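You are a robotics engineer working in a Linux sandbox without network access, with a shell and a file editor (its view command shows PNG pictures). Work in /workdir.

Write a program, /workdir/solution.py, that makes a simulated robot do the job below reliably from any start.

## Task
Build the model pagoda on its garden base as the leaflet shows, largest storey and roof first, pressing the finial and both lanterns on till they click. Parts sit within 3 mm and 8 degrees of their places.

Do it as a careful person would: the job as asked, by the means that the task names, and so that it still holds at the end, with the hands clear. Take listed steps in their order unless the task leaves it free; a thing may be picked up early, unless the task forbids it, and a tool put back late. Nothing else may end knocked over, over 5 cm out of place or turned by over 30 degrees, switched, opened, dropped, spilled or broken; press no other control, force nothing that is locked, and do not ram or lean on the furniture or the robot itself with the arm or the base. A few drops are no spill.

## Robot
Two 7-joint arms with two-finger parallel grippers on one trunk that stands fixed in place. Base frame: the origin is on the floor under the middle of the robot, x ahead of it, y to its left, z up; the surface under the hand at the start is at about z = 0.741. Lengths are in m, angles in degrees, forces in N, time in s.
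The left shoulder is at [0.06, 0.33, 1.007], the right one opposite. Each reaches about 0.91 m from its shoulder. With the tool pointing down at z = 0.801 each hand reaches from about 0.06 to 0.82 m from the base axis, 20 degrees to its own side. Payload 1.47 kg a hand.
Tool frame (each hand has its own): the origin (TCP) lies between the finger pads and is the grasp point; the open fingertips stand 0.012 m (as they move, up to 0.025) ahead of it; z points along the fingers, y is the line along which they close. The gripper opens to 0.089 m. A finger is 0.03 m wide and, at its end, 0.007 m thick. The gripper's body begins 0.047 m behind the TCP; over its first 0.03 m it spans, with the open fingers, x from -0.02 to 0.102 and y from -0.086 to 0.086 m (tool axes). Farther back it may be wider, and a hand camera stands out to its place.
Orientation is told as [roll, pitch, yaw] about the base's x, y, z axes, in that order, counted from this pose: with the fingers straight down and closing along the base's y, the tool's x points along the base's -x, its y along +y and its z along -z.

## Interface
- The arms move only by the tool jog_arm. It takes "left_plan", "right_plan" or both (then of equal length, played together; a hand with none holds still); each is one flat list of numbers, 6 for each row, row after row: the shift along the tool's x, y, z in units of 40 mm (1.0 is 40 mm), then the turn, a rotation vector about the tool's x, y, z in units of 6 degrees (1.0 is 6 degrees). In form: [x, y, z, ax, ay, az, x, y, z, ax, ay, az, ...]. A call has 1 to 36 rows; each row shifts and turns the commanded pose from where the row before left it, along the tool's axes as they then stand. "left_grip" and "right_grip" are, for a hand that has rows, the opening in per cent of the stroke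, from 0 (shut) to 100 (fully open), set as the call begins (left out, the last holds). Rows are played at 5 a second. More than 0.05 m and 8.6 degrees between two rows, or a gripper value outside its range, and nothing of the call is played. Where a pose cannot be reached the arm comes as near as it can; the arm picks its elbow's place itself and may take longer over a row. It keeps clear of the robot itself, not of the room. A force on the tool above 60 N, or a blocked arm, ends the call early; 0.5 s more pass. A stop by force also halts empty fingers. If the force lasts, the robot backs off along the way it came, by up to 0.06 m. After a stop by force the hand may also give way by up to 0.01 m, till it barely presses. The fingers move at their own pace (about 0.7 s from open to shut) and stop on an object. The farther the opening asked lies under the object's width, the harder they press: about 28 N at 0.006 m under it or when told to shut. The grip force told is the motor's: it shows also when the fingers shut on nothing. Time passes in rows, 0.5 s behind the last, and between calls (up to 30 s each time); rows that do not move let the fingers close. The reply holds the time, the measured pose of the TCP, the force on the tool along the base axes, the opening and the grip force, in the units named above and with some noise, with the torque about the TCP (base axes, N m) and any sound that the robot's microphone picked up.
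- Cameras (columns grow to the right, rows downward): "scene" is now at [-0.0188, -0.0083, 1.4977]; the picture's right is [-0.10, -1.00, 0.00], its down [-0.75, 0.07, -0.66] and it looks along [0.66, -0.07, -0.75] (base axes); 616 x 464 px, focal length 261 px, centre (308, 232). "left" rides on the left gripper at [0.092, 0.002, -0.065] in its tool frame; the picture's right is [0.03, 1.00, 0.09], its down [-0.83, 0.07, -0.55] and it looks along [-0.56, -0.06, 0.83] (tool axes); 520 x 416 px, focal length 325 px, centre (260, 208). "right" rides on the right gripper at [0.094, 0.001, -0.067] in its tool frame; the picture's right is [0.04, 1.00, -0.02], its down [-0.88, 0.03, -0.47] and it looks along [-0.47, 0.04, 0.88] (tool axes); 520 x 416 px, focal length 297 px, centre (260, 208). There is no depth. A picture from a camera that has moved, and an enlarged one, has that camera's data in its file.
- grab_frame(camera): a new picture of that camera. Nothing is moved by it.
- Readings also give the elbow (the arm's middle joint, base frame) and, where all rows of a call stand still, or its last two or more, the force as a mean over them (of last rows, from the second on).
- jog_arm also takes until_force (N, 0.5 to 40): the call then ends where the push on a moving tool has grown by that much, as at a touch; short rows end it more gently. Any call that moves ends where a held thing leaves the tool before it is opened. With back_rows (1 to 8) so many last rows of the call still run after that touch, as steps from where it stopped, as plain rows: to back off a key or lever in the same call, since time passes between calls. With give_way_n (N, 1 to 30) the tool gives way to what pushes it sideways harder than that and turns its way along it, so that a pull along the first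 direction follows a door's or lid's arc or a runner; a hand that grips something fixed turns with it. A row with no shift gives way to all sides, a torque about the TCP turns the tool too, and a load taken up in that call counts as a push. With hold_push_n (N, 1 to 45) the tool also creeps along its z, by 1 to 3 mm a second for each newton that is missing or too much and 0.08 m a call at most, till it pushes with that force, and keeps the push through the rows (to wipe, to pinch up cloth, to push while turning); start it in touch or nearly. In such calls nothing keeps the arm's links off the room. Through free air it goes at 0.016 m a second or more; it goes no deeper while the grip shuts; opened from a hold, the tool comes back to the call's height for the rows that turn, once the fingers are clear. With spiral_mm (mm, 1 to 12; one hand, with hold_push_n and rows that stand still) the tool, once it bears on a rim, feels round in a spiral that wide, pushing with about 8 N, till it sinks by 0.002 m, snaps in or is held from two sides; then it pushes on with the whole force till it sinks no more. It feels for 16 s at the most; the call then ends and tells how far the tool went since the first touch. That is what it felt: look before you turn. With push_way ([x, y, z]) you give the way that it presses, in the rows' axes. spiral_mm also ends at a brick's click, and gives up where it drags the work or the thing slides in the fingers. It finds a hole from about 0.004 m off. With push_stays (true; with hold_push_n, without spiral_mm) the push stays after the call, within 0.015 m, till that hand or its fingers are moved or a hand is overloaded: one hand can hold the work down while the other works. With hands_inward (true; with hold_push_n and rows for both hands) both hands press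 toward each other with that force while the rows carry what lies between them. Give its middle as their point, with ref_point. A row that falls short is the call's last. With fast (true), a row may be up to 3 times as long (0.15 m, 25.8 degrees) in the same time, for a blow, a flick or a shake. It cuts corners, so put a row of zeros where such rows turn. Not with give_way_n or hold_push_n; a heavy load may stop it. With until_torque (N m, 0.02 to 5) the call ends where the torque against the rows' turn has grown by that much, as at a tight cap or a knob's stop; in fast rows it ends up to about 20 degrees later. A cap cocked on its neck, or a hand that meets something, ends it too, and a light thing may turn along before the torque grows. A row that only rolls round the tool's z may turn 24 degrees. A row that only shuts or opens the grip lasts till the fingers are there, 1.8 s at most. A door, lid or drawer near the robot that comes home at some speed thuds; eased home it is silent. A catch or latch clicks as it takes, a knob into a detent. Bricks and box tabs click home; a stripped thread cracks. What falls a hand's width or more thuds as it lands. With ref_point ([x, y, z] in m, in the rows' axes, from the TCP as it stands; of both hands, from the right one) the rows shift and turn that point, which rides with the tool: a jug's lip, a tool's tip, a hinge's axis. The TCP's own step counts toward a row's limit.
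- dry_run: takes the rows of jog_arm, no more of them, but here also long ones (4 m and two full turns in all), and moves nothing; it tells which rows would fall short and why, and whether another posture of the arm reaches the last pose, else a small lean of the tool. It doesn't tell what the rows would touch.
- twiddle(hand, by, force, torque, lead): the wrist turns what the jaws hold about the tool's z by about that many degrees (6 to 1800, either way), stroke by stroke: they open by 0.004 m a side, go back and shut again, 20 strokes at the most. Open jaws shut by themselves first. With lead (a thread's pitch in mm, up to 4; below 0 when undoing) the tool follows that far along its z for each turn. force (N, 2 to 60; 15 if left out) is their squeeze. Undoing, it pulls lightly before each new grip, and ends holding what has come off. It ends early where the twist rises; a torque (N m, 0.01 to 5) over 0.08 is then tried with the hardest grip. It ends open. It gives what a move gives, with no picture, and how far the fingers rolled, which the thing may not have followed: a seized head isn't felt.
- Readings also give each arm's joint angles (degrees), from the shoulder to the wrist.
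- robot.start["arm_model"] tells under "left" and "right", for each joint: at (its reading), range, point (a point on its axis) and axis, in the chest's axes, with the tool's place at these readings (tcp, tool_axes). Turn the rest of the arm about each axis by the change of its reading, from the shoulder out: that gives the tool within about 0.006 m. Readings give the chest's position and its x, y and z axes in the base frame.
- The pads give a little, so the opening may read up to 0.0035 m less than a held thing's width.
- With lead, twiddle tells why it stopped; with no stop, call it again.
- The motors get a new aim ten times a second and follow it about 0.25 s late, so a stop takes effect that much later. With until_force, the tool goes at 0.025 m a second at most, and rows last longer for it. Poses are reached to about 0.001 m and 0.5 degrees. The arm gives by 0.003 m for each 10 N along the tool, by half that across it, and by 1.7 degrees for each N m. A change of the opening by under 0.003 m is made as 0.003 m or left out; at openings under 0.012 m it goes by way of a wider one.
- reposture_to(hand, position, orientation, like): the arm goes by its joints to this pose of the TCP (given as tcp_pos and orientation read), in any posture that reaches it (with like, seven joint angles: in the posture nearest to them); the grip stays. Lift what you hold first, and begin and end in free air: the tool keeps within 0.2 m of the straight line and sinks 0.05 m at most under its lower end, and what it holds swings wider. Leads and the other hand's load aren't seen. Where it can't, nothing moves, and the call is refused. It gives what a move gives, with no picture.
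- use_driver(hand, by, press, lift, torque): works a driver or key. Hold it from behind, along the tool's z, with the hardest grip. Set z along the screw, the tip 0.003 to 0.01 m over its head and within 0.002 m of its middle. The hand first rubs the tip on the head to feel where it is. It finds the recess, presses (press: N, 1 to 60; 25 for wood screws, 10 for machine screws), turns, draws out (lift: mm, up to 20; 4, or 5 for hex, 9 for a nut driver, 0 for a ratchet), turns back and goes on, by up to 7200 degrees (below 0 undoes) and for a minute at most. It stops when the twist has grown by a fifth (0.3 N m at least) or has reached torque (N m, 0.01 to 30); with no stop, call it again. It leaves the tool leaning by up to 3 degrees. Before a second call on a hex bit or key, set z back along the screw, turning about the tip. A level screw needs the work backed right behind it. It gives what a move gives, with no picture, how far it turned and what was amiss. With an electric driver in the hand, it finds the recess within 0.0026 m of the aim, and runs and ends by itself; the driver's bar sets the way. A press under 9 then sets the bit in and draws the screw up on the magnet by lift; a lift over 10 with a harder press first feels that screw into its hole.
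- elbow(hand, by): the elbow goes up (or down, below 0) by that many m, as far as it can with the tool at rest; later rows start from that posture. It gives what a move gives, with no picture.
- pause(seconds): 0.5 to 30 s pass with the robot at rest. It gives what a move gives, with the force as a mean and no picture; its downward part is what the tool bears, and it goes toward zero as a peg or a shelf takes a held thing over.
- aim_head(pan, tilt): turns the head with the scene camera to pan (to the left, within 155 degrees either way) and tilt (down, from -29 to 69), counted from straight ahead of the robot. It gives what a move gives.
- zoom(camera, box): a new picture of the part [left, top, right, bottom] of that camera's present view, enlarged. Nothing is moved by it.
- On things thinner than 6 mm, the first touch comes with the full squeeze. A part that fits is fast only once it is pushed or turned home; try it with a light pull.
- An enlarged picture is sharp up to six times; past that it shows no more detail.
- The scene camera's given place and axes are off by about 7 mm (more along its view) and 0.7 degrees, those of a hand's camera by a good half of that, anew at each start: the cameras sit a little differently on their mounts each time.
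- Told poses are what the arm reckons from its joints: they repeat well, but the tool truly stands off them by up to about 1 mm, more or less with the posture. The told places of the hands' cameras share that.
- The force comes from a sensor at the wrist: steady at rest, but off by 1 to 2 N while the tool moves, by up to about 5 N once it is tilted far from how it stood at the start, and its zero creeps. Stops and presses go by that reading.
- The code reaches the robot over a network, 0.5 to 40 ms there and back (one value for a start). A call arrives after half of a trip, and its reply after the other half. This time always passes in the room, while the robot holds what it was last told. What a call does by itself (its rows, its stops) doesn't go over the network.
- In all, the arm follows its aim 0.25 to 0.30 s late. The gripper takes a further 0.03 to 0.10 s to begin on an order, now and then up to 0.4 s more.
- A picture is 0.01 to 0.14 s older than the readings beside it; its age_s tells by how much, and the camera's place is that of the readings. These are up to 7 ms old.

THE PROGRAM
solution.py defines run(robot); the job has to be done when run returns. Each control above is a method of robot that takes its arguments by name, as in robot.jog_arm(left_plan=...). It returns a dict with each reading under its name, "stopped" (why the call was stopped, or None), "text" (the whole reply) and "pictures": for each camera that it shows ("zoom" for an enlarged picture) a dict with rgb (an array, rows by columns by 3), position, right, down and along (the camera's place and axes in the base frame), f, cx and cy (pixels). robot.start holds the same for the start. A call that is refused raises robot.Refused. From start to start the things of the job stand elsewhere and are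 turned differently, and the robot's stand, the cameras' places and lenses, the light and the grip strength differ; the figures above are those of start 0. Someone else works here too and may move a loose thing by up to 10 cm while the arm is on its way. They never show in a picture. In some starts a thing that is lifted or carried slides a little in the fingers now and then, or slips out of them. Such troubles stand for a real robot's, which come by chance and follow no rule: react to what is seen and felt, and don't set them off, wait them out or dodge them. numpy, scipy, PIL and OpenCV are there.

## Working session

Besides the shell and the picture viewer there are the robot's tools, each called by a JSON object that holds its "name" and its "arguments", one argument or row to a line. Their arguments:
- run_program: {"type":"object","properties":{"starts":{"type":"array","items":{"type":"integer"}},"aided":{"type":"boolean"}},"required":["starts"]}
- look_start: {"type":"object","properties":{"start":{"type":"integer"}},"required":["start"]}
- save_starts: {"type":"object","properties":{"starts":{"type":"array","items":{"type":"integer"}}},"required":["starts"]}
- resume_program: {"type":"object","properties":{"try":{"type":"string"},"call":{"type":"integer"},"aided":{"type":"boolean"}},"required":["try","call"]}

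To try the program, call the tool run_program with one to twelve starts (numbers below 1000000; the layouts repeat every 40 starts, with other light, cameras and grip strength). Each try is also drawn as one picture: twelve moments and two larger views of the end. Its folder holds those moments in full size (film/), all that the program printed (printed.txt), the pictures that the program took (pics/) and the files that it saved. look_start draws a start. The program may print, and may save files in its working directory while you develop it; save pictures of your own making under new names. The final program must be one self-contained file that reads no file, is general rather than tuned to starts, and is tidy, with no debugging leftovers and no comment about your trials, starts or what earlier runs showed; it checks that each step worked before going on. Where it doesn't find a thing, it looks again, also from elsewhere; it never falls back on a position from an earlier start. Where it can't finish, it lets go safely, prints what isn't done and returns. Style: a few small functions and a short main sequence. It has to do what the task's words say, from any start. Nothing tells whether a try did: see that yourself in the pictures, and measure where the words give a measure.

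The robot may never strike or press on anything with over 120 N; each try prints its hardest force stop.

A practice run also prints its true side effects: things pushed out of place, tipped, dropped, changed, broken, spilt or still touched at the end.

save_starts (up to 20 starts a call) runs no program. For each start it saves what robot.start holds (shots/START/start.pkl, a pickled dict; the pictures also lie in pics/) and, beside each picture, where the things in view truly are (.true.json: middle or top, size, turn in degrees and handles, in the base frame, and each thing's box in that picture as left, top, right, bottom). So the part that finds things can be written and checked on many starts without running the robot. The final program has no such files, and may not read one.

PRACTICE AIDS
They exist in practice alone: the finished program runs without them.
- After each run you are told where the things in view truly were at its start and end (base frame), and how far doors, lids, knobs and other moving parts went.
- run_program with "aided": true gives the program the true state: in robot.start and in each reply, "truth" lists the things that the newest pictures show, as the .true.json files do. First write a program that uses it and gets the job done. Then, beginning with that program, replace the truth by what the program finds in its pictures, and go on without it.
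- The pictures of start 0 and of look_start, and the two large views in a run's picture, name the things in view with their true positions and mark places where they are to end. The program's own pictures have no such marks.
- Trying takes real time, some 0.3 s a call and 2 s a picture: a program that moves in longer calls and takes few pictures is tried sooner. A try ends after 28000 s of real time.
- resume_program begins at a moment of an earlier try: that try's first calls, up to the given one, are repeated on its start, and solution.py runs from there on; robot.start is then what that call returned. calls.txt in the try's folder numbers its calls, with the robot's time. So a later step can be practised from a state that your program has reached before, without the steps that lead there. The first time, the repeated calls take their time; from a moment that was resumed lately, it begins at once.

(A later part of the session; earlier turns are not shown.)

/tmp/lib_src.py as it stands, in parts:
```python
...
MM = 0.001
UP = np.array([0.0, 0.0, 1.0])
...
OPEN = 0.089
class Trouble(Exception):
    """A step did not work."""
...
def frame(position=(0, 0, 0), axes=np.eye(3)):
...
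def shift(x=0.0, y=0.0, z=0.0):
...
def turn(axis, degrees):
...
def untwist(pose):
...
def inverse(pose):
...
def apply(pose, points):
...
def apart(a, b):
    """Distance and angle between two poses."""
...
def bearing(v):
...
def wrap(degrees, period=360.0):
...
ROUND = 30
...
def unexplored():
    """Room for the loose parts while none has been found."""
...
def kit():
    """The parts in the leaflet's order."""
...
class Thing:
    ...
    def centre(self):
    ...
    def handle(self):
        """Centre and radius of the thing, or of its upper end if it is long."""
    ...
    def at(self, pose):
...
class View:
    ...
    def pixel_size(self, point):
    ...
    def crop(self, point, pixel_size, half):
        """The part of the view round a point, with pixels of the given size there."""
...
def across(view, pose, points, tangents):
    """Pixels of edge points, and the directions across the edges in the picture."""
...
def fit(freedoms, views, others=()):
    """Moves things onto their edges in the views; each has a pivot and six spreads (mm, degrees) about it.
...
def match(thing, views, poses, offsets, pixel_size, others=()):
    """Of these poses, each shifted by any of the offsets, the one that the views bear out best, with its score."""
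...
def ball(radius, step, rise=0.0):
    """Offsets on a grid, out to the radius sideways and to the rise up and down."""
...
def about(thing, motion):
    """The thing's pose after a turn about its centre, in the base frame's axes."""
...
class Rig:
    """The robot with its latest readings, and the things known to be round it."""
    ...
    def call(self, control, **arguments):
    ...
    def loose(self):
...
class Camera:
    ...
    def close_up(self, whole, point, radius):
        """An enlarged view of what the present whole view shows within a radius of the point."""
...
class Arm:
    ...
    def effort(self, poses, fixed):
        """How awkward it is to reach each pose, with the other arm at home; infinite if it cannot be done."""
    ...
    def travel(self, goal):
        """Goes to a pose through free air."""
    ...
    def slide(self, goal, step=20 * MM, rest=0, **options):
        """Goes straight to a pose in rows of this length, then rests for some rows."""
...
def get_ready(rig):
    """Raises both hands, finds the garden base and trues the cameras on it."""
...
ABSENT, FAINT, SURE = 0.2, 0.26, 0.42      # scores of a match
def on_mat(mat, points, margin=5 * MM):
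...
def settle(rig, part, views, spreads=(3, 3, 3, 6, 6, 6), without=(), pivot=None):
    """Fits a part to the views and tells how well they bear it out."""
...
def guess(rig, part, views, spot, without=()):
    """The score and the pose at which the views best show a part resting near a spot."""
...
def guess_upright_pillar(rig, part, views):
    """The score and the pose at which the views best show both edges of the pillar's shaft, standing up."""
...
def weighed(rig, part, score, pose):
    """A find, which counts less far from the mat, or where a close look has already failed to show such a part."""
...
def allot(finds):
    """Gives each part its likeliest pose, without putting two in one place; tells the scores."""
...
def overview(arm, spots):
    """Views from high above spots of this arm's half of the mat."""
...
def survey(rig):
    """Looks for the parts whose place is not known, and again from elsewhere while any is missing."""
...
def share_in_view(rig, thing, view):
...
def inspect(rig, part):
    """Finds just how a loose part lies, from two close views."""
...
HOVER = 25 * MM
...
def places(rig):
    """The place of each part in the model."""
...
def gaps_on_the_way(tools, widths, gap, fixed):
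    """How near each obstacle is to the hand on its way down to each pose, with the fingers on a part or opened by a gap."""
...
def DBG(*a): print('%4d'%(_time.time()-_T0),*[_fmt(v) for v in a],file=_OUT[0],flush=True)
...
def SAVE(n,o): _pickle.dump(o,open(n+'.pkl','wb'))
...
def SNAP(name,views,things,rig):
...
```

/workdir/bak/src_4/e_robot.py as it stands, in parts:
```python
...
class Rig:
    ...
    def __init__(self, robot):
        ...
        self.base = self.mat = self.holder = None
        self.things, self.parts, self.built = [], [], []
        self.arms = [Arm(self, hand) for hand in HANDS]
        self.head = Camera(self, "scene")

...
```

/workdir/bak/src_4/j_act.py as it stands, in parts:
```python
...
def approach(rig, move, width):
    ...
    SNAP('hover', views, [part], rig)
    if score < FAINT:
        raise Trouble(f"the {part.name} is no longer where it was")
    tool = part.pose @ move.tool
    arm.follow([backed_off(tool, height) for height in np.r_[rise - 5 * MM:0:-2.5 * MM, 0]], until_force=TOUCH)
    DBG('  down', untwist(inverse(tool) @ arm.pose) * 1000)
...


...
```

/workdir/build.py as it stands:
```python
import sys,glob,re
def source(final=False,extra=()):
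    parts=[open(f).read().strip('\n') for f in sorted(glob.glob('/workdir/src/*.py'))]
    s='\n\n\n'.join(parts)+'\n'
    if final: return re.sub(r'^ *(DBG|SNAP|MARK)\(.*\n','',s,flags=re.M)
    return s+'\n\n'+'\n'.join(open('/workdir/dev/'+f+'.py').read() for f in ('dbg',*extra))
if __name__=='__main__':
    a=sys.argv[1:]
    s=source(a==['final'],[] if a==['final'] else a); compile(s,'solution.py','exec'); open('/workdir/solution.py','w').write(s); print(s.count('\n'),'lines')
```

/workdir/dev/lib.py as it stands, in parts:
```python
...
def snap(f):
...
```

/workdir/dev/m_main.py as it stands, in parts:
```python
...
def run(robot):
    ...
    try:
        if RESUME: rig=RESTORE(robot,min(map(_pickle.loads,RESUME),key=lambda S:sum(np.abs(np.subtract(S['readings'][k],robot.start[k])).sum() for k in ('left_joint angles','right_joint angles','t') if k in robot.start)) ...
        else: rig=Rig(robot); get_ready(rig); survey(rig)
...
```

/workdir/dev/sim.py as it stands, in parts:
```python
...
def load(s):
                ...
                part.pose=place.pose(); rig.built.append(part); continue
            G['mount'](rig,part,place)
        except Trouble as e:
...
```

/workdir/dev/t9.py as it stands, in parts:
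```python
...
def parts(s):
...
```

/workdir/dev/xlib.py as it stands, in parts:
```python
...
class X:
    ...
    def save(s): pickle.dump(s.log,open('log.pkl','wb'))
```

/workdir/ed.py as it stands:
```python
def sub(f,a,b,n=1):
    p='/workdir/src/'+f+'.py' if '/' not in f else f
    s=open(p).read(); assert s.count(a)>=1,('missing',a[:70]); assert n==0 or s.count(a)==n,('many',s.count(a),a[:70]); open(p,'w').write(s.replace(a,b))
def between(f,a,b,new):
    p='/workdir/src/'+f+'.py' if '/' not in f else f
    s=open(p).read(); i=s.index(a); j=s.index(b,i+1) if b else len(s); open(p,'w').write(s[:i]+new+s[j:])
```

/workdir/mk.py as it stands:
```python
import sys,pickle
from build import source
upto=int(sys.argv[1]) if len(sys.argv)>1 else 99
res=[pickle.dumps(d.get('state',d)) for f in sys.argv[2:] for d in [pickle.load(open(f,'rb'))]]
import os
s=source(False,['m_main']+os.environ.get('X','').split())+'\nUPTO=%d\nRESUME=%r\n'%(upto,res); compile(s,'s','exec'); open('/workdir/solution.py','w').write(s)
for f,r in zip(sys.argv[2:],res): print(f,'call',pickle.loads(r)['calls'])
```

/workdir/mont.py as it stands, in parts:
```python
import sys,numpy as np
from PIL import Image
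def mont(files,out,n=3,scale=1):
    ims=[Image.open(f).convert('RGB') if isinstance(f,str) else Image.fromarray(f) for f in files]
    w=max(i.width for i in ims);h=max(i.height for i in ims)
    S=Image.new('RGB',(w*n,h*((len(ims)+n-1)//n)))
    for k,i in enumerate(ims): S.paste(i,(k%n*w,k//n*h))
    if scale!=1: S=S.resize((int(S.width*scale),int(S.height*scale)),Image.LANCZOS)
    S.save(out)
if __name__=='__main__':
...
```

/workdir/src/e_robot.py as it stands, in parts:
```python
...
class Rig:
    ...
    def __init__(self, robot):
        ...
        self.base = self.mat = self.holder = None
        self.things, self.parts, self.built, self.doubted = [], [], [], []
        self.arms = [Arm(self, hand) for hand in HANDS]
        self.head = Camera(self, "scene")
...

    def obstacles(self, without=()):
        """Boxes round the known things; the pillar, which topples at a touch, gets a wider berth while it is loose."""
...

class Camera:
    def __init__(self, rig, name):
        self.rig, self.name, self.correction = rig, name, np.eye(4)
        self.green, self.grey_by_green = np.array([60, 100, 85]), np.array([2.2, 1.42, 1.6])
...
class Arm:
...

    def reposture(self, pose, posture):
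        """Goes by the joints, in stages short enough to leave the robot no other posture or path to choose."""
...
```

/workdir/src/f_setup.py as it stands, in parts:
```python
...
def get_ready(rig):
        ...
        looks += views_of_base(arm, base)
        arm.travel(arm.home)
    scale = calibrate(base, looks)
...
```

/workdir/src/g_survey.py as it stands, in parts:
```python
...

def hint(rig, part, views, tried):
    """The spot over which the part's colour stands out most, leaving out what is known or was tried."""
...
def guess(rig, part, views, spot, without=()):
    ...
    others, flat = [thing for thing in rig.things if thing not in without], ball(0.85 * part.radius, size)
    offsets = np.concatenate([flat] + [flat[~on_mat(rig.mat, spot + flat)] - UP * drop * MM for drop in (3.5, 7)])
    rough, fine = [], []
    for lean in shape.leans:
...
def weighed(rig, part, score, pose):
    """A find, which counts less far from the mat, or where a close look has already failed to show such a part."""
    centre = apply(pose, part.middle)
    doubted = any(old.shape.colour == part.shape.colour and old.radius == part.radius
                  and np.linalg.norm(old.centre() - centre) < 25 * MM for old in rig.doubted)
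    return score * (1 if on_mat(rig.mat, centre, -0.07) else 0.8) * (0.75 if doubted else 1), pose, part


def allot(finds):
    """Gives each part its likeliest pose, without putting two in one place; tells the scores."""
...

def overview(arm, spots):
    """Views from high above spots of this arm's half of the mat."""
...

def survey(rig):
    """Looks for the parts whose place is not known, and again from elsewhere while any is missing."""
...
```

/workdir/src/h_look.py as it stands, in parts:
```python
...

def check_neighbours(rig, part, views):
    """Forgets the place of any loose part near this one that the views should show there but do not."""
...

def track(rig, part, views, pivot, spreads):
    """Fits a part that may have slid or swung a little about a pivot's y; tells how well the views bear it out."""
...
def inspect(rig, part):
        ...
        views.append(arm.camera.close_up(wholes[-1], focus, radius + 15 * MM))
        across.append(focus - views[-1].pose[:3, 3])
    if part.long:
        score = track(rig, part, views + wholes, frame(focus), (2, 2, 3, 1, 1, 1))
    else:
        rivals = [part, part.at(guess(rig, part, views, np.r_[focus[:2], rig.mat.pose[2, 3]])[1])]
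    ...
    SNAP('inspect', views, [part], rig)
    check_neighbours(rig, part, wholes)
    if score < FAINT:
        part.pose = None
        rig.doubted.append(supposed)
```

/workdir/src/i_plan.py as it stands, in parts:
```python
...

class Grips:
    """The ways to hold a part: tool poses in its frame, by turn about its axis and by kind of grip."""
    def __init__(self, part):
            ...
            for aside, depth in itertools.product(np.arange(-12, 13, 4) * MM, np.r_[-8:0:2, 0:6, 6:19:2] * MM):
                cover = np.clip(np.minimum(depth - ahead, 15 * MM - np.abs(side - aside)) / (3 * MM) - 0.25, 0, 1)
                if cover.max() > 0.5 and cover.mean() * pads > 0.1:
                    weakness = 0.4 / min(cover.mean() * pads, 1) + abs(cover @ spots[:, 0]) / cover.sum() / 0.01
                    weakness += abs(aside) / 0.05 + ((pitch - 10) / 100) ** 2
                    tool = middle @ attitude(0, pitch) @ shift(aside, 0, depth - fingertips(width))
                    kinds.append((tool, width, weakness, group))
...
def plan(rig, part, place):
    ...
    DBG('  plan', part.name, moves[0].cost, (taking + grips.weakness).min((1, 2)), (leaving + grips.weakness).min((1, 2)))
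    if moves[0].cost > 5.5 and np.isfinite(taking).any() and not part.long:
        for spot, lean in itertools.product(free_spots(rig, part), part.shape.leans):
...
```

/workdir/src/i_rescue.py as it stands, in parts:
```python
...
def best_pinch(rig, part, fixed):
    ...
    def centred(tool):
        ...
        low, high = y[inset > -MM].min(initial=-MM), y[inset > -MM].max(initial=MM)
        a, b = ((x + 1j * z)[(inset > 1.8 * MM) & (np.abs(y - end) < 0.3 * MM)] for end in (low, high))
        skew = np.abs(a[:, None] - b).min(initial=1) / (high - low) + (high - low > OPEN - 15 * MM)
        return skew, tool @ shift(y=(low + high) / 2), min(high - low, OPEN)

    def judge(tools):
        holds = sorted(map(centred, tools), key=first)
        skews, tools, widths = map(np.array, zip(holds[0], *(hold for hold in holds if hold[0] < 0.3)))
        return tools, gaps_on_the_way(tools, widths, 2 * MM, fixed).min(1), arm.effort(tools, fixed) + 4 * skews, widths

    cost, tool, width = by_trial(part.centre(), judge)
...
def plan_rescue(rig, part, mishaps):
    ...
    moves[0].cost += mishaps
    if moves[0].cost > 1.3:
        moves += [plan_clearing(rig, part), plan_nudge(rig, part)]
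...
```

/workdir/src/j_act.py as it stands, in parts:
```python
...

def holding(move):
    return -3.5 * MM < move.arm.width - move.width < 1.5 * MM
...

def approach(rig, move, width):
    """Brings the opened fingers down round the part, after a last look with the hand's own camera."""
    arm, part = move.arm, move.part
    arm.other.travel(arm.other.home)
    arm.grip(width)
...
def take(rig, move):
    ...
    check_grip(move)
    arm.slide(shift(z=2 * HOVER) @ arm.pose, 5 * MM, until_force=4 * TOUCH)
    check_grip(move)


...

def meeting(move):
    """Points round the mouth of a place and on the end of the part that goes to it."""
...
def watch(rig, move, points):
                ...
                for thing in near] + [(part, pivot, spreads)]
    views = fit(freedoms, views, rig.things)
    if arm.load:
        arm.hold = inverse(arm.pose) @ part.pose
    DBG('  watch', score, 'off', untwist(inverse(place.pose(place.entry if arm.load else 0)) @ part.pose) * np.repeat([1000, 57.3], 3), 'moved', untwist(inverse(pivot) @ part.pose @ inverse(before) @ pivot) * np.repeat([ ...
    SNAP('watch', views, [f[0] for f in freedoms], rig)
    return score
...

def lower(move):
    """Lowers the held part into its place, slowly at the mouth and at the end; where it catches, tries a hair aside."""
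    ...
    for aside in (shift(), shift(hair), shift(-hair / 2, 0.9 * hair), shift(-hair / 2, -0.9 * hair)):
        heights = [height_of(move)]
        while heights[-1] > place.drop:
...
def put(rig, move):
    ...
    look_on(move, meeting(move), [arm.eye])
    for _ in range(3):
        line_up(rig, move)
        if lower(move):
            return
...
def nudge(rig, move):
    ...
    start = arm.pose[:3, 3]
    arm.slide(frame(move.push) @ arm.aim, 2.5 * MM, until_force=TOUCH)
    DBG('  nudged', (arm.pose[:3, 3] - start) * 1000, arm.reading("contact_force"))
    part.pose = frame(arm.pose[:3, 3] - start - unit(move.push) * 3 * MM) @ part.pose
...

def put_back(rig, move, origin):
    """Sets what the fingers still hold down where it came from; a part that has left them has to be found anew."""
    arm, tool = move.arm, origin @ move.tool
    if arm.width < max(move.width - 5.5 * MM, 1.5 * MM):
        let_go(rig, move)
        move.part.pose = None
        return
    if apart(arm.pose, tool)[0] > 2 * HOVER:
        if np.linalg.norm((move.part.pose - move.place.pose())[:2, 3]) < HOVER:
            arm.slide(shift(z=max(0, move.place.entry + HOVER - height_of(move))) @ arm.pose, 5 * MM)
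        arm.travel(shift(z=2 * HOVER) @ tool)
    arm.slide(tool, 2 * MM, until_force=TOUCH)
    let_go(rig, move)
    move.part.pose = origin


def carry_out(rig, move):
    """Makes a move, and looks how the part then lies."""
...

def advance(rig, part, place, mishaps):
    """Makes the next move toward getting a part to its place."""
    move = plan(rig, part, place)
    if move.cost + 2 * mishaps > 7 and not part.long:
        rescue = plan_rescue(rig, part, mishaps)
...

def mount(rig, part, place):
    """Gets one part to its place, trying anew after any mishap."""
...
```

```bash
cd /workdir && cat > /tmp/e.py <<'E'
from ed import *
# --- rig
sub('e_robot','''        self.things, self.parts, self.built, self.doubted = [], [], [], []
''','''        self.things, self.parts, self.built = [], [], []
        self.doubted, self.unfound, self.last_seen = [], [], {}
''')
between('e_robot','    def obstacles(self','\n\nclass Camera','''    def forget(self, part):
        """Drops a part's pose; the arms keep off that spot till the part is found again."""
        self.last_seen[part], part.pose = part.at(part.pose), None

    def obstacles(self, without=()):
        """Boxes round the known things; the pillar, which topples at a touch, gets a wider berth while it is loose."""
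        known = [self.last_seen.get(thing) if thing.pose is None else thing for thing in self.things if thing not in without]
        boxes = [thing.pose @ thing.boxes * ((1.6, 1.6, 1, 1) if thing.long and thing not in self.built else 1)
                 for thing in known if thing]
        return np.concatenate(boxes if self.built or self.loose() else boxes + [self.base.pose @ unexplored()])
''')
sub('e_robot','''    def reposture(self, pose''','''    def retire(self):
        self.travel(self.home)

    def reposture(self, pose''')
for f in ('f_setup','g_survey','h_look','j_act'):
    p='/workdir/src/'+f+'.py'; s=open(p).read()
    s=s.replace('arm.other.travel(arm.other.home)','arm.other.retire()').replace('arm.travel(arm.home)','arm.retire()'); open(p,'w').write(s)
# --- survey
sub('g_survey','''def hint(rig''','''def step_under(base, points):
    """How high the garden base's ground or plinth stands under each point."""
    within = [(np.abs(apply(np.linalg.inv(base.pose @ step), points))[:, :2] < 1).all(1) for step in base.boxes[:2]]
    return (np.transpose(within) * 2 * base.boxes[:2, 2, 3]).max(1, keepdims=True)


def hint(rig''')
sub('g_survey','''    offsets = np.concatenate([flat] + [flat[~on_mat(rig.mat, spot + flat)] - UP * drop * MM for drop in (3.5, 7)])
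''','''    offsets = np.concatenate([flat + UP * step_under(rig.base, spot + flat)]
                             + [flat[~on_mat(rig.mat, spot + flat)] - UP * drop * MM for drop in (3.5, 7)])
''')
between('g_survey','def allot(finds)','def overview','''def allot(finds, known):
    """Gives each part its likeliest pose, without putting two things in one place; tells the scores."""
    scores = {}
    for score, pose, part in sorted(finds, key=first, reverse=True):
        if part not in scores:
            part.pose = None
            if score > FAINT and all(np.linalg.norm(apply(pose, part.middle) - other.centre())
                                     > 0.35 * (part.radius + other.radius) for other in (*scores, *known)):
                part.pose, scores[part] = pose, score
    return list(scores.values())


def search(rig, parts, views, extra_spots):
    """Looks for these parts in the views, colour by colour: where the colour shows, then at the extra spots."""
    known = [part for part in rig.parts if part.pose is not None]
    for colour, long in (("slate", 0), ("orange", 0), ("stone", 0), ("gold", 1), ("gold", 0)):
        wanted, tried = [part for part in parts if (part.shape.colour, part.long) == (colour, long)], []
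        finds = [weighed(rig, part, *guess_upright_pillar(rig, part, views)) for part in wanted if long]
        DBG('  pillar', *finds[0][:2]) if finds else 0
        for spot in [None] * (len(wanted) + 6) + extra_spots * (not long):
            if sum(score > (FAINT if long else SURE) for score in allot(finds, known)) < len(wanted):
                tried.append(hint(rig, wanted[-1], views, tried) if spot is None else spot)
                finds += [weighed(rig, part, *guess(rig, part, views, tried[-1], wanted)) for part in wanted]
                DBG('  seek', tried[-1] * 1000, *[(f[2].name, f[1]) for f in [max(finds[-len(wanted):], key=first)]], [f[0] for f in finds[-len(wanted):]])
        allot(finds, known)


''')
between('g_survey','def survey(rig)',None,'''def survey(rig, needed):
    """Looks for the needed part and for newly missing ones, and again from elsewhere while any stays missing."""
    on_base = [apply(rig.base.pose, np.array([x, y, 0]) * MM) for x in range(-92, 60, 24) for y in range(-60, 61, 24)]
    views = []
    for spots in (((0, 0.17), (0, 0.37)), ((-0.08, 0.07), (-0.07, 0.28)), ((0.04, 0.24), (0.02, 0.5))):
        if missing := [part for part in rig.parts if part.pose is None and (part is needed or part not in rig.unfound)]:
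            again = bool(views)
            views += [view for arm in rig.arms for view in overview(arm, spots)]
            search(rig, missing, views, on_base * again)
            SNAP('survey', views[-4:], rig.parts, rig)
            DBG('survey', [part.name for part in missing], 'missing', [part.name for part in missing if part.pose is None])
    rig.unfound = [part for part in rig.parts if part.pose is None]
    if needed.pose is None:
        raise Trouble(f"the {needed.name} is not to be found")
''')
# --- look
between('h_look','def check_neighbours','def track','''def presence(rig, part, camera, whole):
    """How well a camera's present view bears a part out at its place; in doubt, an enlarged one decides."""
    spreads = (2, 2, 1, 1, 1, 4)
    score = settle(rig, part.at(part.pose), [whole], spreads)
    if score < FAINT:
        focus, radius = part.handle()
        view = camera.close_up(whole, focus, radius + 10 * MM)
        score = max(score, settle(rig, part.at(part.pose), [view], spreads))
        SNAP('presence', [view], [part], rig)
    DBG('  presence', camera.name, part.name, score) if score < FAINT or camera is rig.head else 0
    return score


def check_neighbours(rig, part, camera, whole):
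    """Forgets the place of any loose part near this one that the view should show there but does not."""
    for other in rig.loose():
        near = other is not part and np.linalg.norm((other.centre() - part.centre())[:2]) < 0.17
        if near and share_in_view(rig, other, whole) > 0.8 and presence(rig, other, camera, whole) < ABSENT:
            DBG('gone', other.name)
            rig.forget(other)


''')
sub('h_look','''        across.append(focus - views[-1].pose[:3, 3])
''','''        across.append(focus - views[-1].pose[:3, 3])
        if len(views) == 1:
            check_neighbours(rig, part, arm.camera, wholes[0])
''')
sub('h_look','''    check_neighbours(rig, part, wholes)
    if score < FAINT:
        part.pose = None
        rig.doubted.append(supposed)''','''    if score < FAINT:
        part.pose = supposed.pose
        rig.forget(part)
        rig.doubted.append(supposed)''')
# --- plan
sub('i_plan','''                cover = np.clip(np.minimum(depth - ahead, 15 * MM - np.abs(side - aside)) / (3 * MM) - 0.25, 0, 1)
''','''                inset = np.minimum(depth - ahead, 15 * MM - np.abs(side - aside))
                cover = np.clip(inset / (3 * MM) - 0.25, 0, 1)
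''')
sub('i_plan','''                    weakness += abs(aside) / 0.05 + ((pitch - 10) / 100) ** 2
''','''                    weakness += abs(aside) / 0.05 + ((pitch - 10) / 100) ** 2 + shallowness(inset.max())
''')
sub('i_plan','''class Grips:''','''def shallowness(inset):
    """The cost of a hold that reaches only so far in from the pads' edges: a slight slide would end it."""
    return np.interp(inset / MM, (2, 9), (1, 0))


class Grips:''')
sub('i_rescue','''        a, b = ((x + 1j * z)[(inset > 1.8 * MM) & (np.abs(y - end) < 0.3 * MM)] for end in (low, high))
        skew = np.abs(a[:, None] - b).min(initial=1) / (high - low) + (high - low > OPEN - 15 * MM)
        return skew, tool @ shift(y=(low + high) / 2), min(high - low, OPEN)
''','''        a, b = ((inset > 1.8 * MM) & (np.abs(y - end) < 0.3 * MM) for end in (low, high))
        skew = np.hypot(x[a, None] - x[b], z[a, None] - z[b]).min(initial=1) / (high - low) + (high - low > OPEN - 15 * MM)
        depth = min(inset[a].max(initial=0), inset[b].max(initial=0))
        return skew, depth, tool @ shift(y=(low + high) / 2), min(high - low, OPEN)
''')
sub('i_rescue','''        skews, tools, widths = map(np.array, zip(holds[0], *(hold for hold in holds if hold[0] < 0.3)))
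        return tools, gaps_on_the_way(tools, widths, 2 * MM, fixed).min(1), arm.effort(tools, fixed) + 4 * skews, widths
''','''        skews, depths, tools, widths = map(np.array, zip(holds[0], *(hold for hold in holds if hold[0] < 0.3)))
        costs = arm.effort(tools, fixed) + 4 * skews + shallowness(depths)
        return tools, gaps_on_the_way(tools, widths, 2 * MM, fixed).min(1), costs, widths
''')
# --- act
sub('j_act','''    arm.slide(shift(z=2 * HOVER) @ arm.pose, 5 * MM, until_force=4 * TOUCH)
    check_grip(move)
''','''    arm.slide(shift(z=max(2 * HOVER, depth_in_place(move))) @ arm.pose, 5 * MM, until_force=4 * TOUCH)
    check_grip(move)
''')
sub('j_act','''def meeting(move)''','''def depth_in_place(move):
    """How far the part has to rise to be well clear of its place."""
    above = np.linalg.norm((move.part.pose - move.place.pose())[:2, 3]) < HOVER
    return above * max(0, move.place.entry + HOVER - height_of(move))


def meeting(move)''')
sub('j_act','''    views = fit(freedoms, views, rig.things)
    if arm.load:
''','''    views = fit(freedoms, views, rig.things)
    if part.shape.period == ROUND:
        part.pose = part.pose @ turn("z", -bearing((inverse(before) @ part.pose)[:3, 0]))
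    if arm.load:
''')
between('j_act','def lower(move)','        heights = [height_of','''def lower(move, ring):
    """Lowers the held part into its place, slowly at the mouth and at the end; where it catches, tries a hair aside,
    at spots round the first, second or third ring."""
    arm, place = move.arm, move.place
    hair = (0.5 * ring + 0.7 * move.part.long) * MM
    for aside in [shift()] + [frame(turn("z", degrees)[:3, 0] * hair) for degrees in range(0, 360, 120 // ring)]:
''')
sub('j_act','''    for _ in range(3):
        line_up(rig, move)
        if lower(move):''','''    for ring in (1, 2, 3):
        line_up(rig, move)
        if lower(move, ring):''')
sub('j_act','2.5 * MM, until_force=TOUCH)\n    DBG(\'  nudged','2.5 * MM, until_force=1.5 * TOUCH)\n    DBG(\'  nudged')
between('j_act','def put_back','def carry_out','''def put_back(rig, move, origin):
    """Sets what the fingers still hold down where it came from; a part that has left them has to be found anew."""
    arm, part, tool = move.arm, move.part, origin @ move.tool
    if not empty(move) and apart(arm.pose, tool)[0] > 2 * HOVER:
        arm.slide(shift(z=depth_in_place(move)) @ arm.pose, 5 * MM)
        with contextlib.suppress(Trouble):
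            arm.travel(shift(z=2 * HOVER) @ tool)
    if not empty(move):
        arm.slide(shift(z=tool[2, 3] - arm.pose[2, 3]) @ arm.pose, 2 * MM, until_force=TOUCH)
    fallen = empty(move)
    let_go(rig, move)
    if fallen:
        part.pose = move.place.pose() if above_place(move) else None


''')
sub('j_act','''def depth_in_place(move):
    """How far the part has to rise to be well clear of its place."""
    above = np.linalg.norm((move.part.pose - move.place.pose())[:2, 3]) < HOVER
    return above * max''','''def above_place(move):
    return np.linalg.norm((move.part.pose - move.place.pose())[:2, 3]) < HOVER


def depth_in_place(move):
    """How far the part has to rise to be well clear of its place."""
    return above_place(move) * max''')
between('j_act','def holding(move)','def approach','''def empty(move):
    return move.arm.width < max(move.width - 5.5 * MM, 1.5 * MM)


def check_grip(move):
    if not -3.5 * MM < move.arm.width - move.width < 1.5 * MM:
        raise Trouble(f"the fingers do not hold the {move.part.name} as they should")


''')
between('j_act','def mount(rig',None,'')
p='/workdir/src/j_act.py'; s=open(p).read(); i=s.index('def advance(rig'); adv=s[i:].strip(); open(p,'w').write(s[:i].rstrip()+'\n')
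open('/workdir/src/k_main.py','w').write('''# ---------------------------------------------------------------- the job

def follow_base(rig, whole):
    """Notes any shift of the garden base, and with it of all that is built on it."""
    view, base = rig.head.close_up(whole, rig.base.centre(), 0.15), rig.base
    poses = [about(base, turn("z", yaw)) for yaw in sorted(range(-30, 31, 2), key=abs)]
    found = base.at(match(base, [view], poses, ball(0.11, 1.5 * MM), 1.5 * MM, rig.things)[1])
    score = settle(rig, found, [view], (3, 3, 0.01, 0.01, 0.01, 2))
    DBG('  base', score, untwist(inverse(base.pose) @ found.pose) * np.repeat([1000, 57.3], 3))
    SNAP('base', [view], [found], rig)
    if score > FAINT and np.any(np.greater(apart(base.pose, found.pose), (1.2 * MM, 1))):
        motion = found.pose @ inverse(base.pose)
        for thing in (base, *rig.built):
            thing.pose = motion @ thing.pose


def check_model(rig):
    """Looks the model over with the head camera; an uppermost part that is not in its place no longer counts as built."""
    for arm in rig.arms:
        arm.retire()
    whole, seats = rig.head.whole(), places(rig)
    follow_base(rig, whole)
    for part in rig.built[::-1]:
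        buried = any(part in (seats[other].support, seats[other].guide) for other in rig.built)
        if not buried and presence(rig, part, rig.head, whole) < ABSENT:
            inspect(rig, part)
            if part.pose is None or not seated(part, seats[part]):
                DBG('TROUBLE unbuilt', part.name)
                rig.built.remove(part)


def locate(rig, part):
    """Finds just how a part lies, and where its neighbours are."""
    for _ in range(4):
        survey(rig, part)
        inspect(rig, part)
        if all(other.pose is not None or other in rig.unfound for other in rig.parts):
            return
    survey(rig, part)


'''+adv+'''


def mount(rig, part, mishaps):
    """Gets a part to its place, by as many moves as that takes, and presses it home if it is to click."""
    place, rig.clicked = places(rig)[part], False
    for _ in range(16):
        locate(rig, part)
        if not seated(part, place):
            advance(rig, part, place, mishaps)
            mishaps = 0
        if seated(part, place):
            if place.clicks and not rig.clicked:
                press(rig, part)
            return rig.built.append(part)
    raise Trouble(f"the {part.name} could not be brought to its place")


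def unbuilt(rig):
    return [part for part in rig.parts if part not in rig.built]


def build(rig):
    """Mounts the parts in the leaflet's order; after a mishap, and at the end, checks what is built."""
    mishaps, shaken = dict.fromkeys(rig.parts, 0), False
    while shaken or unbuilt(rig):
        try:
            if shaken:
                check_model(rig)
                shaken = False
            for part in unbuilt(rig):
                mount(rig, part, mishaps[part])
                shaken = True
        except Trouble:
            DBG('TROUBLE', __import__('sys').exc_info()[1])
            mishaps[part], shaken = mishaps[part] + 1, True
            if mishaps[part] > 5:
                raise


def run(robot):
    rig = Rig(robot)
    try:
        get_ready(rig)
        build(rig)
    except Trouble as trouble:
        left = [name for name in kit() if name not in [part.name for part in rig.built]]
        print(f"Stopped, because {trouble}. Not done: {', '.join(left) or 'the last check'}.")
    for arm in rig.arms:
        with contextlib.suppress(Trouble):
            arm.retire()
''')
E
PYTHONPATH=. python3 /tmp/e.py && python3 build.py
```

```text
2088 lines
```

```bash
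cd /workdir/dev && sed -i "s/G\['mount'\](rig,part,place)/G['mount'](rig,part,0)/" sim.py && cat s2.sh && (C=1.2 timeout 560 sh s2.sh "031_start9/state00" "031_start8/state00") 2>&1 | cut -c1-150
```

```text
export OMP_NUM_THREADS=1 OPENBLAS_NUM_THREADS=1; cd /workdir/dev
(python3 sim.py $1 > /tmp/a.txt 2>&1 & python3 sim.py $2 > /tmp/b.txt 2>&1; wait); cat /tmp/a.txt /tmp/b.txt | uniq -c | sed 's/^ *1 //' | tr -s ' ' | cut -c1-150
layout 031_start9/state00
 right lantern r c2.0 w20 h58 t-36>h29 t50 
 storey 3 r c2.0 w57 h-32 t-11>h-16 t-11 (mat)
 stair r c1.1 w29 h-27 t52>h-1 t55 (mat)
 stair r c3.4 w29 h-1 t-0>h-1 t0 
 roof 1 l c1.8 w52 h-4 t0>h-1 t0 
 roof 2 r c1.7 w47 h3 t0>h-1 t0 
 roof 3 l c1.7 w42 h3 t-0>h-1 t0 
 roof 4 r c1.4 w38 h61 t-0>h-1 t0 
 roof 5 l c4.5 w30 h-82 t-3>h179 t-10 
 spire block r c1.9 w23 h48 t0>h-1 t0 
 ringed spire r c1.4 w14 h-23 t-0>h-1 t0 
 finial r c1.4 w25 h-85 t0>h-75 t0 (mat)
 finial r c3.5 w13 h-1 t-2>h29 t90 
 repostures 272 time 93
layout 031_start8/state00
 right lantern r c4.9 w17 h102 t-4>h-5 t-4 (mat)
 right lantern r c2.1 w20 h-5 t46>h85 t-40 
 stair r c3.8 w29 h26 t-0>h175 t0 
 roof 1 l c1.5 w52 h8 t0>h-5 t0 
 roof 2 l c3.2 w48 h-36 t10>h-5 t10 
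 roof 3 l c3.1 w43 h13 t10>h-5 t10 
 roof 4 r c1.5 w38 h77 t-0>h-5 t0 
 roof 5 l c3.6 w30 h17 t10>h-5 t10 
 spire block r c2.9 w23 h17 t10>h-5 t10 
 ringed spire r c1.4 w14 h23 t20>h25 t20 
 finial r c6.1 w13 h166 t-0>h25 t90 
 repostures 276 time 93
```

```bash
cd /workdir/dev && cat > v1.py <<'E'
from lib import *
import lib
rig,V=snap('031_start9/s001'); old=[p.pose for p in rig.parts]
rig.parts[2].pose=None; rig.parts[16].pose=None
t=time.time(); search(rig,[rig.parts[2],rig.parts[16]],V,[]); print(time.time()-t)
on_base = [apply(rig.base.pose, np.array([x, y, 0]) * MM) for x in range(-92, 60, 24) for y in range(-60, 61, 24)]
for k in (1,2):
    t=time.time(); print(np.round([guess(rig,rig.parts[k],V,s)[0] for s in on_base[::3]],2),time.time()-t)
E
python3 v1.py
```

```text
   0   seek [616.55 -517.68 756.40] [stair <613.4 -516.8 752.4 y-26.9 t7.9>] [0.51]
   0   seek [638.73 -510.22 756.39] [finial <632.8 -510.1 755.6 y155.9 t92.1>] [0.35]
   1   seek [402.42 139.70 756.42] [finial <409.2 142.7 753.7 y0.2 t3.1>] [0.11]
   1   seek [390.77 -588.23 756.50] [finial <390.9 -599.9 756.7 y0.8 t7.3>] [0.13]
   1   seek [414.77 401.48 756.38] [finial <414.9 417.6 763.3 y93.3 t92.4>] [0.10]
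   2   seek [520.82 -505.36 756.44] [finial <519.2 -504.3 757.1 y0.2 t7.8>] [0.17]
   2   seek [410.61 147.51 756.41] [finial <415.0 137.4 756.9 y178.8 t77.5>] [0.13]
   3   seek [397.62 -58.24 756.44] [finial <408.8 -71.8 757.7 y178.3 t84.6>] [0.10]
3.293086528778076
[0.16 0.15 0.14 0.19 0.14 0.2  0.14 0.14 0.15 0.14 0.15 0.13 0.15 0.16] 7.09812068939209
[0.27 0.23 0.19 0.2  0.17 0.27 0.18 0.15 0.15 0.19 0.2  0.11 0.19 0.21] 5.3577234745025635
```

```bash
cd /workdir && cat > /tmp/e.py <<'E'
from ed import *
sub('g_survey','''    """A find, which counts less far from the mat, or where a close look has already failed to show such a part."""
''','''    """A find; it counts less far from the mat, on the garden base, or where a close look has shown no such part."""
''')
sub('g_survey','''    return score * (1 if on_mat(rig.mat, centre, -0.07) else 0.8) * (0.75 if doubted else 1), pose, part''','''    likely = on_mat(rig.mat, centre, -0.07) and not step_under(rig.base, [centre]).any()
    return score * (1 if likely else 0.8) * (0.75 if doubted else 1), pose, part''')
sub('i_plan','moves[0].cost > 5.5','moves[0].cost > 6')
sub('k_main','mishaps > 7 and','mishaps > 8 and')
sub('i_rescue','moves[0].cost > 1.3','moves[0].cost > 1.6')
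sub('/workdir/dev/m_main.py','if RESUME: rig',"if RESUME and robot.start.get('t',1)>0: rig")
E
PYTHONPATH=. python3 /tmp/e.py && python3 mk.py 99 runs/029_start5/state16.pkl runs/029_start2/state16.pkl
```

```text
runs/029_start5/state16.pkl call 982
runs/029_start2/state16.pkl call 1042
```

{"name": "resume_program", "arguments": {
  "try": "029_start5",
  "call": 982,
  "aided": true
}}

```text
start 5: the program ran to its end; ended at 1281 s after 73 calls; force stops 0; side effects: none; picture: runs/032_start5/film.png
truly, at the start (base frame, m): pagoda storey middle [0.555, -0.25, 0.772], turned -68.0 degrees; pagoda roof middle [0.542, 0.405, 0.763], turned 107.0 degrees; pagoda storey middle [0.52, -0.043, 0.769], turned 100.0 degrees; pagoda roof middle [0.649, 0.244, 0.763], turned 71.0 degrees; pagoda storey middle [0.527, -0.1, 0.769], turned 96.0 degrees; pagoda roof middle [0.66, 0.357, 0.763], turned -13.0 degrees; pagoda storey middle [0.52, -0.184, 0.769], turned -47.0 degrees; pagoda roof middle [0.522, 0.267, 0.763], turned -180.0 degrees; pagoda storey middle [0.585, -0.027, 0.769], turned 109.0 degrees; pagoda roof middle [0.634, 0.481, 0.763], turned 155.0 degrees; heart pillar middle [0.678, -0.284, 0.883], turned -77.0 degrees; spire block middle [0.583, -0.084, 0.759], turned -144.0 degrees; ringed spire middle [0.491, -0.195, 0.772], turned -172.0 degrees; stone stair middle [0.692, -0.163, 0.76], turned 172.0 degrees; spire finial middle [0.635, -0.297, 0.76], turned -52.0 degrees; stone lantern middle [0.681, -0.099, 0.772], turned 115.0 degrees
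truly, at the end (base frame, m): pagoda storey middle [0.637, 0.097, 0.797], turned 0.0 degrees; pagoda roof middle [0.637, 0.098, 0.819], turned 90.0 degrees; pagoda roof middle [0.637, 0.098, 0.856], turned 90.0 degrees; pagoda roof middle [0.637, 0.098, 0.892], turned 0.0 degrees; pagoda roof middle [0.637, 0.098, 0.929], turned -180.0 degrees; pagoda roof middle [0.638, 0.098, 0.965], turned -180.0 degrees; spire block middle [0.638, 0.097, 0.972], turned -90.0 degrees; ringed spire middle [0.638, 0.098, 0.997], turned -116.0 degrees; stone stair middle [0.591, 0.097, 0.769], turned -90.0 degrees; spire finial middle [0.638, 0.098, 1.03], turned -160.0 degrees; stone lantern middle [0.557, 0.144, 0.785], turned 120.0 degrees; stone lantern middle [0.558, 0.05, 0.785], turned -114.0 degrees
truly, parts that move: washers drawer slides from 0 (shut) to 95 (open) mm: 0 at the start, 0 to 0 on the way, 0 at the end; cells drawer slides from 0 (shut) to 95 (open) mm: 0 at the start, 0 to 0 on the way, 0 at the end; spares drawer slides from 0 (shut) to 95 (open) mm: 0 at the start, 0 to 0 on the way, 0 at the end; fuses drawer slides from 0 (shut) to 95 (open) mm: 0 at the start, 0 to 0 on the way, 0 at the end; coins drawer slides from 0 (shut) to 95 (open) mm: 0 at the start, 0 to 0 on the way, 0 at the end
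```

```bash
cd /workdir; python3 lg.py $(ls runs | tail -1) | cut -c1-200 | head -60
```

```text
1881 ===== 16 finial call 982 t 1196.600
inspect finial 0.479 <643.1 -287.8 760.1 y49.7 t91.7>
plan finial 4.343 [inf 3.7] [1.2 1.5]
move finial right 4.343 tool <-21.9 0.0 16.2 y0.0 t90.0> to <638.1 98.3 1016.2 y29.6 t0.0>
hover 0.519 <643.3 -288.0 760.4 y49.8 t91.7> <632.7 -300.6 817.4 y-130.2 t178.3>
down [0.3 0.4 -1.1 1.7 0 -0.5]
gripped 13.128 12.800 18.2000 [0.3 -0.1 0]
watch 0.474 off [0 0.1 24.6 0.1 0.2 -0.2] moved [0 0 0.3 0 -0.2 0.1] support [0.6 0.3 0.4] tip [637.8 97.8 1025.8]
watch 0.420 off [0 0.3 4.5 0.1 0.2 -0.3] moved [0 0 -0.1 0 -0.1 0.1] support [0.5 0.1 0.4] tip [637.8 97.8 1025.8]
lower [0.2 -0.6] 3.6
watch 0.530 off [0.1 -0.4 3.6 -0.1 0.1 -0.2] moved [-0.1 0.4 3.6 -0.1 -0.2 0] support [0.5 0.1 0.4] tip [637.8 97.8 1025.8]
press plan 1 [30 90 0] 0.321
hover 0.365 <637.9 97.8 1020.3 y29.4 t0.1> <627.3 92.0 1092.5 y-33.1 t90.0>
down [-0.3 0.1 -0.4 0.1 0.1 0]
press .. [0.4 -0.2 3.9] [0.2 0.1 8.4]
!! 1042 jog_arm [[heard snap]] None
base 0.434 [-0.4 0.4 0 0 0 -0.5]
presence scene finial 0.402
presence scene stair 0.489
presence scene right lantern 0.494
presence scene left lantern 0.285
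done 1281.000 calls 1055 built 17
```

```bash
cd /workdir && python3 -c "
import pickle
T=pickle.load(open('runs/032_start5/endtruth.pkl','rb')); print(len(T),[t['name'] for t in T]); print(T[0])
from PIL import Image
Image.open('runs/032_start5/film.png').crop((0,0,1280,600)).save('pics/m.png')"; ls runs/032_start5 | grep jpg
```

```text
16 ['pagoda storey', 'pagoda roof', 'pagoda roof', 'pagoda roof', 'pagoda roof', 'pagoda roof', 'spire block', 'ringed spire', 'stone stair', 'spire finial', 'stone lantern', 'stone lantern', 'washers drawer', 'cells drawer', 'spares drawer', 'fuses drawer']
{'name': 'pagoda storey', 'centre': [0.637, 0.097, 0.797], 'size': [0.049, 0.049, 0.038], 'yaw': 0.0, 'tilt': 0, 'foot_top_z': [0.778, 0.816]}
s091_inspect_finial.jpg
s092_hover_finial.jpg
s093_watch_finial.jpg
s094_watch_finial.jpg
s095_watch_finial.jpg
s096_hover_finial.jpg
s097_base_gardenbase.jpg
s098_presence_finial.jpg
s099_presence_stair.jpg
s100_presence_rightlantern.jpg
```

```bash
cd /workdir/runs/032_start5 && python3 /workdir/mont.py /workdir/pics/m.png 3 0.8 *base*.jpg *presence*.jpg
```

```text
(no output)
```

View /workdir/pics/m.png

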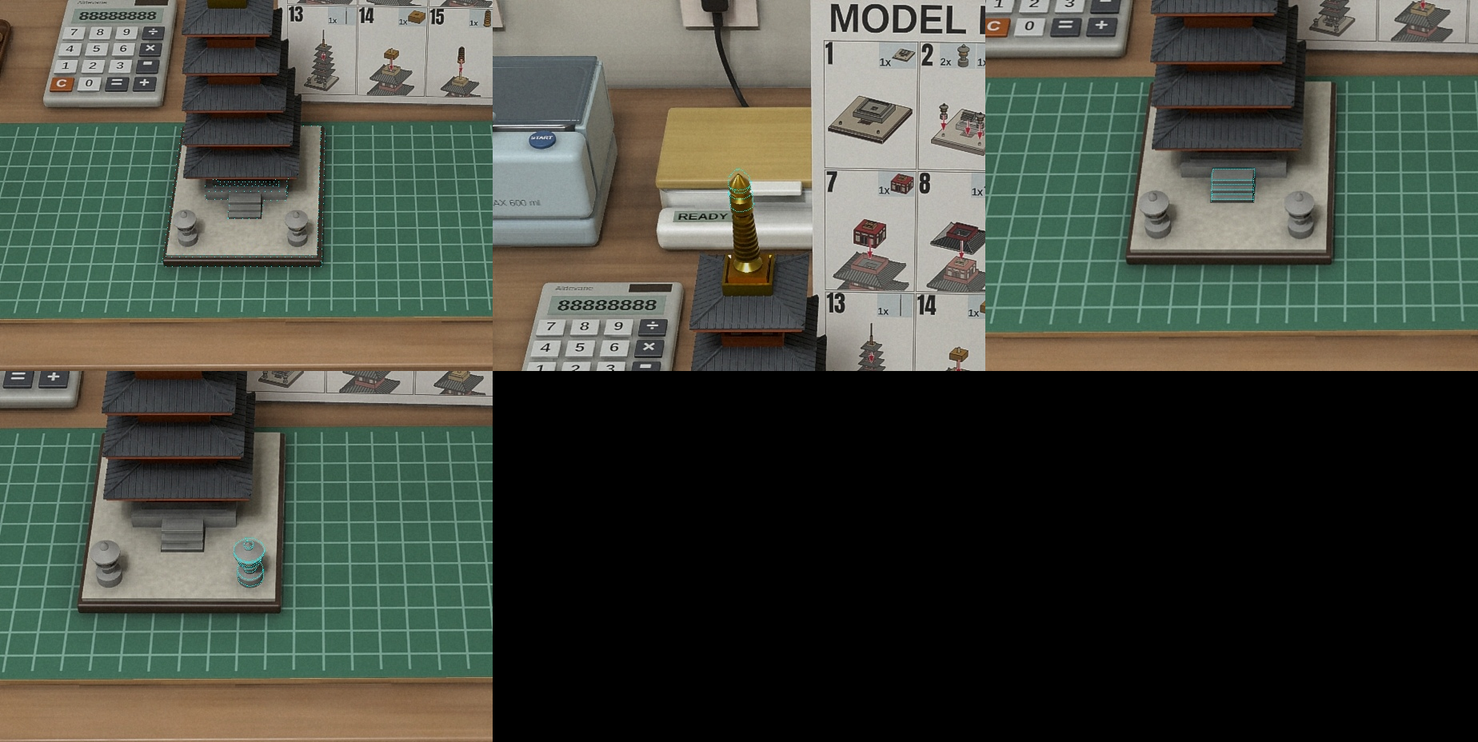

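```bash
cd /workdir && cat > /tmp/e.py <<'E'
from ed import *
sub('h_look','''    spreads = (2, 2, 1, 1, 1, 4)
    score = settle(rig, part.at(part.pose), [whole], spreads)
    if score < FAINT:
        focus, radius = part.handle()
''','''    (focus, radius), spreads = part.handle(), (2, 2, 1, 1, 1, 4)
    score = settle(rig, part.at(part.pose), [whole], spreads) * (radius > 12 * whole.pixel_size(focus))
    if score < FAINT:
''')
sub('k_main','''                press(rig, part)
''','''                press(rig, part)
                part.pose = place.pose()
''')
between('/workdir/dev/m_main.py','def VERDICT','def run(robot)','''def VERDICT(rig):
    T=rig.call('grab_frame',camera='scene').get('truth') or []; SAVE('endtruth',T)
    poses=[p.pose for p in rig.parts]; out={}
    for p,pl in places(rig).items():
        p.pose=replace(pl,guide=None).pose(); key=p.name.replace('left ','').replace('right ','').rstrip(' 12345')
        for t in T:
            if key in t['name'] and np.linalg.norm(t['centre']-p.centre())<0.015:
                out[rig.parts.index(p)]=np.r_[(t['centre']-p.centre())*1000,t.get('tilt',0),0 if p.shape.period==ROUND else wrap(t['yaw']-bearing(rig.base.pose[:3,0]),90)]
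    for p,q in zip(rig.parts,poses): p.pose=q
    if out:
        A=np.array(list(out.values())); d=np.median(A,0)*(1,1,1,0,1); A-=d
        DBG('VERDICT',d,'worst',np.abs(A).max(0),'unseen',[k for k in range(17) if k not in out and k not in (5,7,9,11,13)])
''')
E
PYTHONPATH=. python3 /tmp/e.py && python3 mk.py 99
```

```text
(no output)
```

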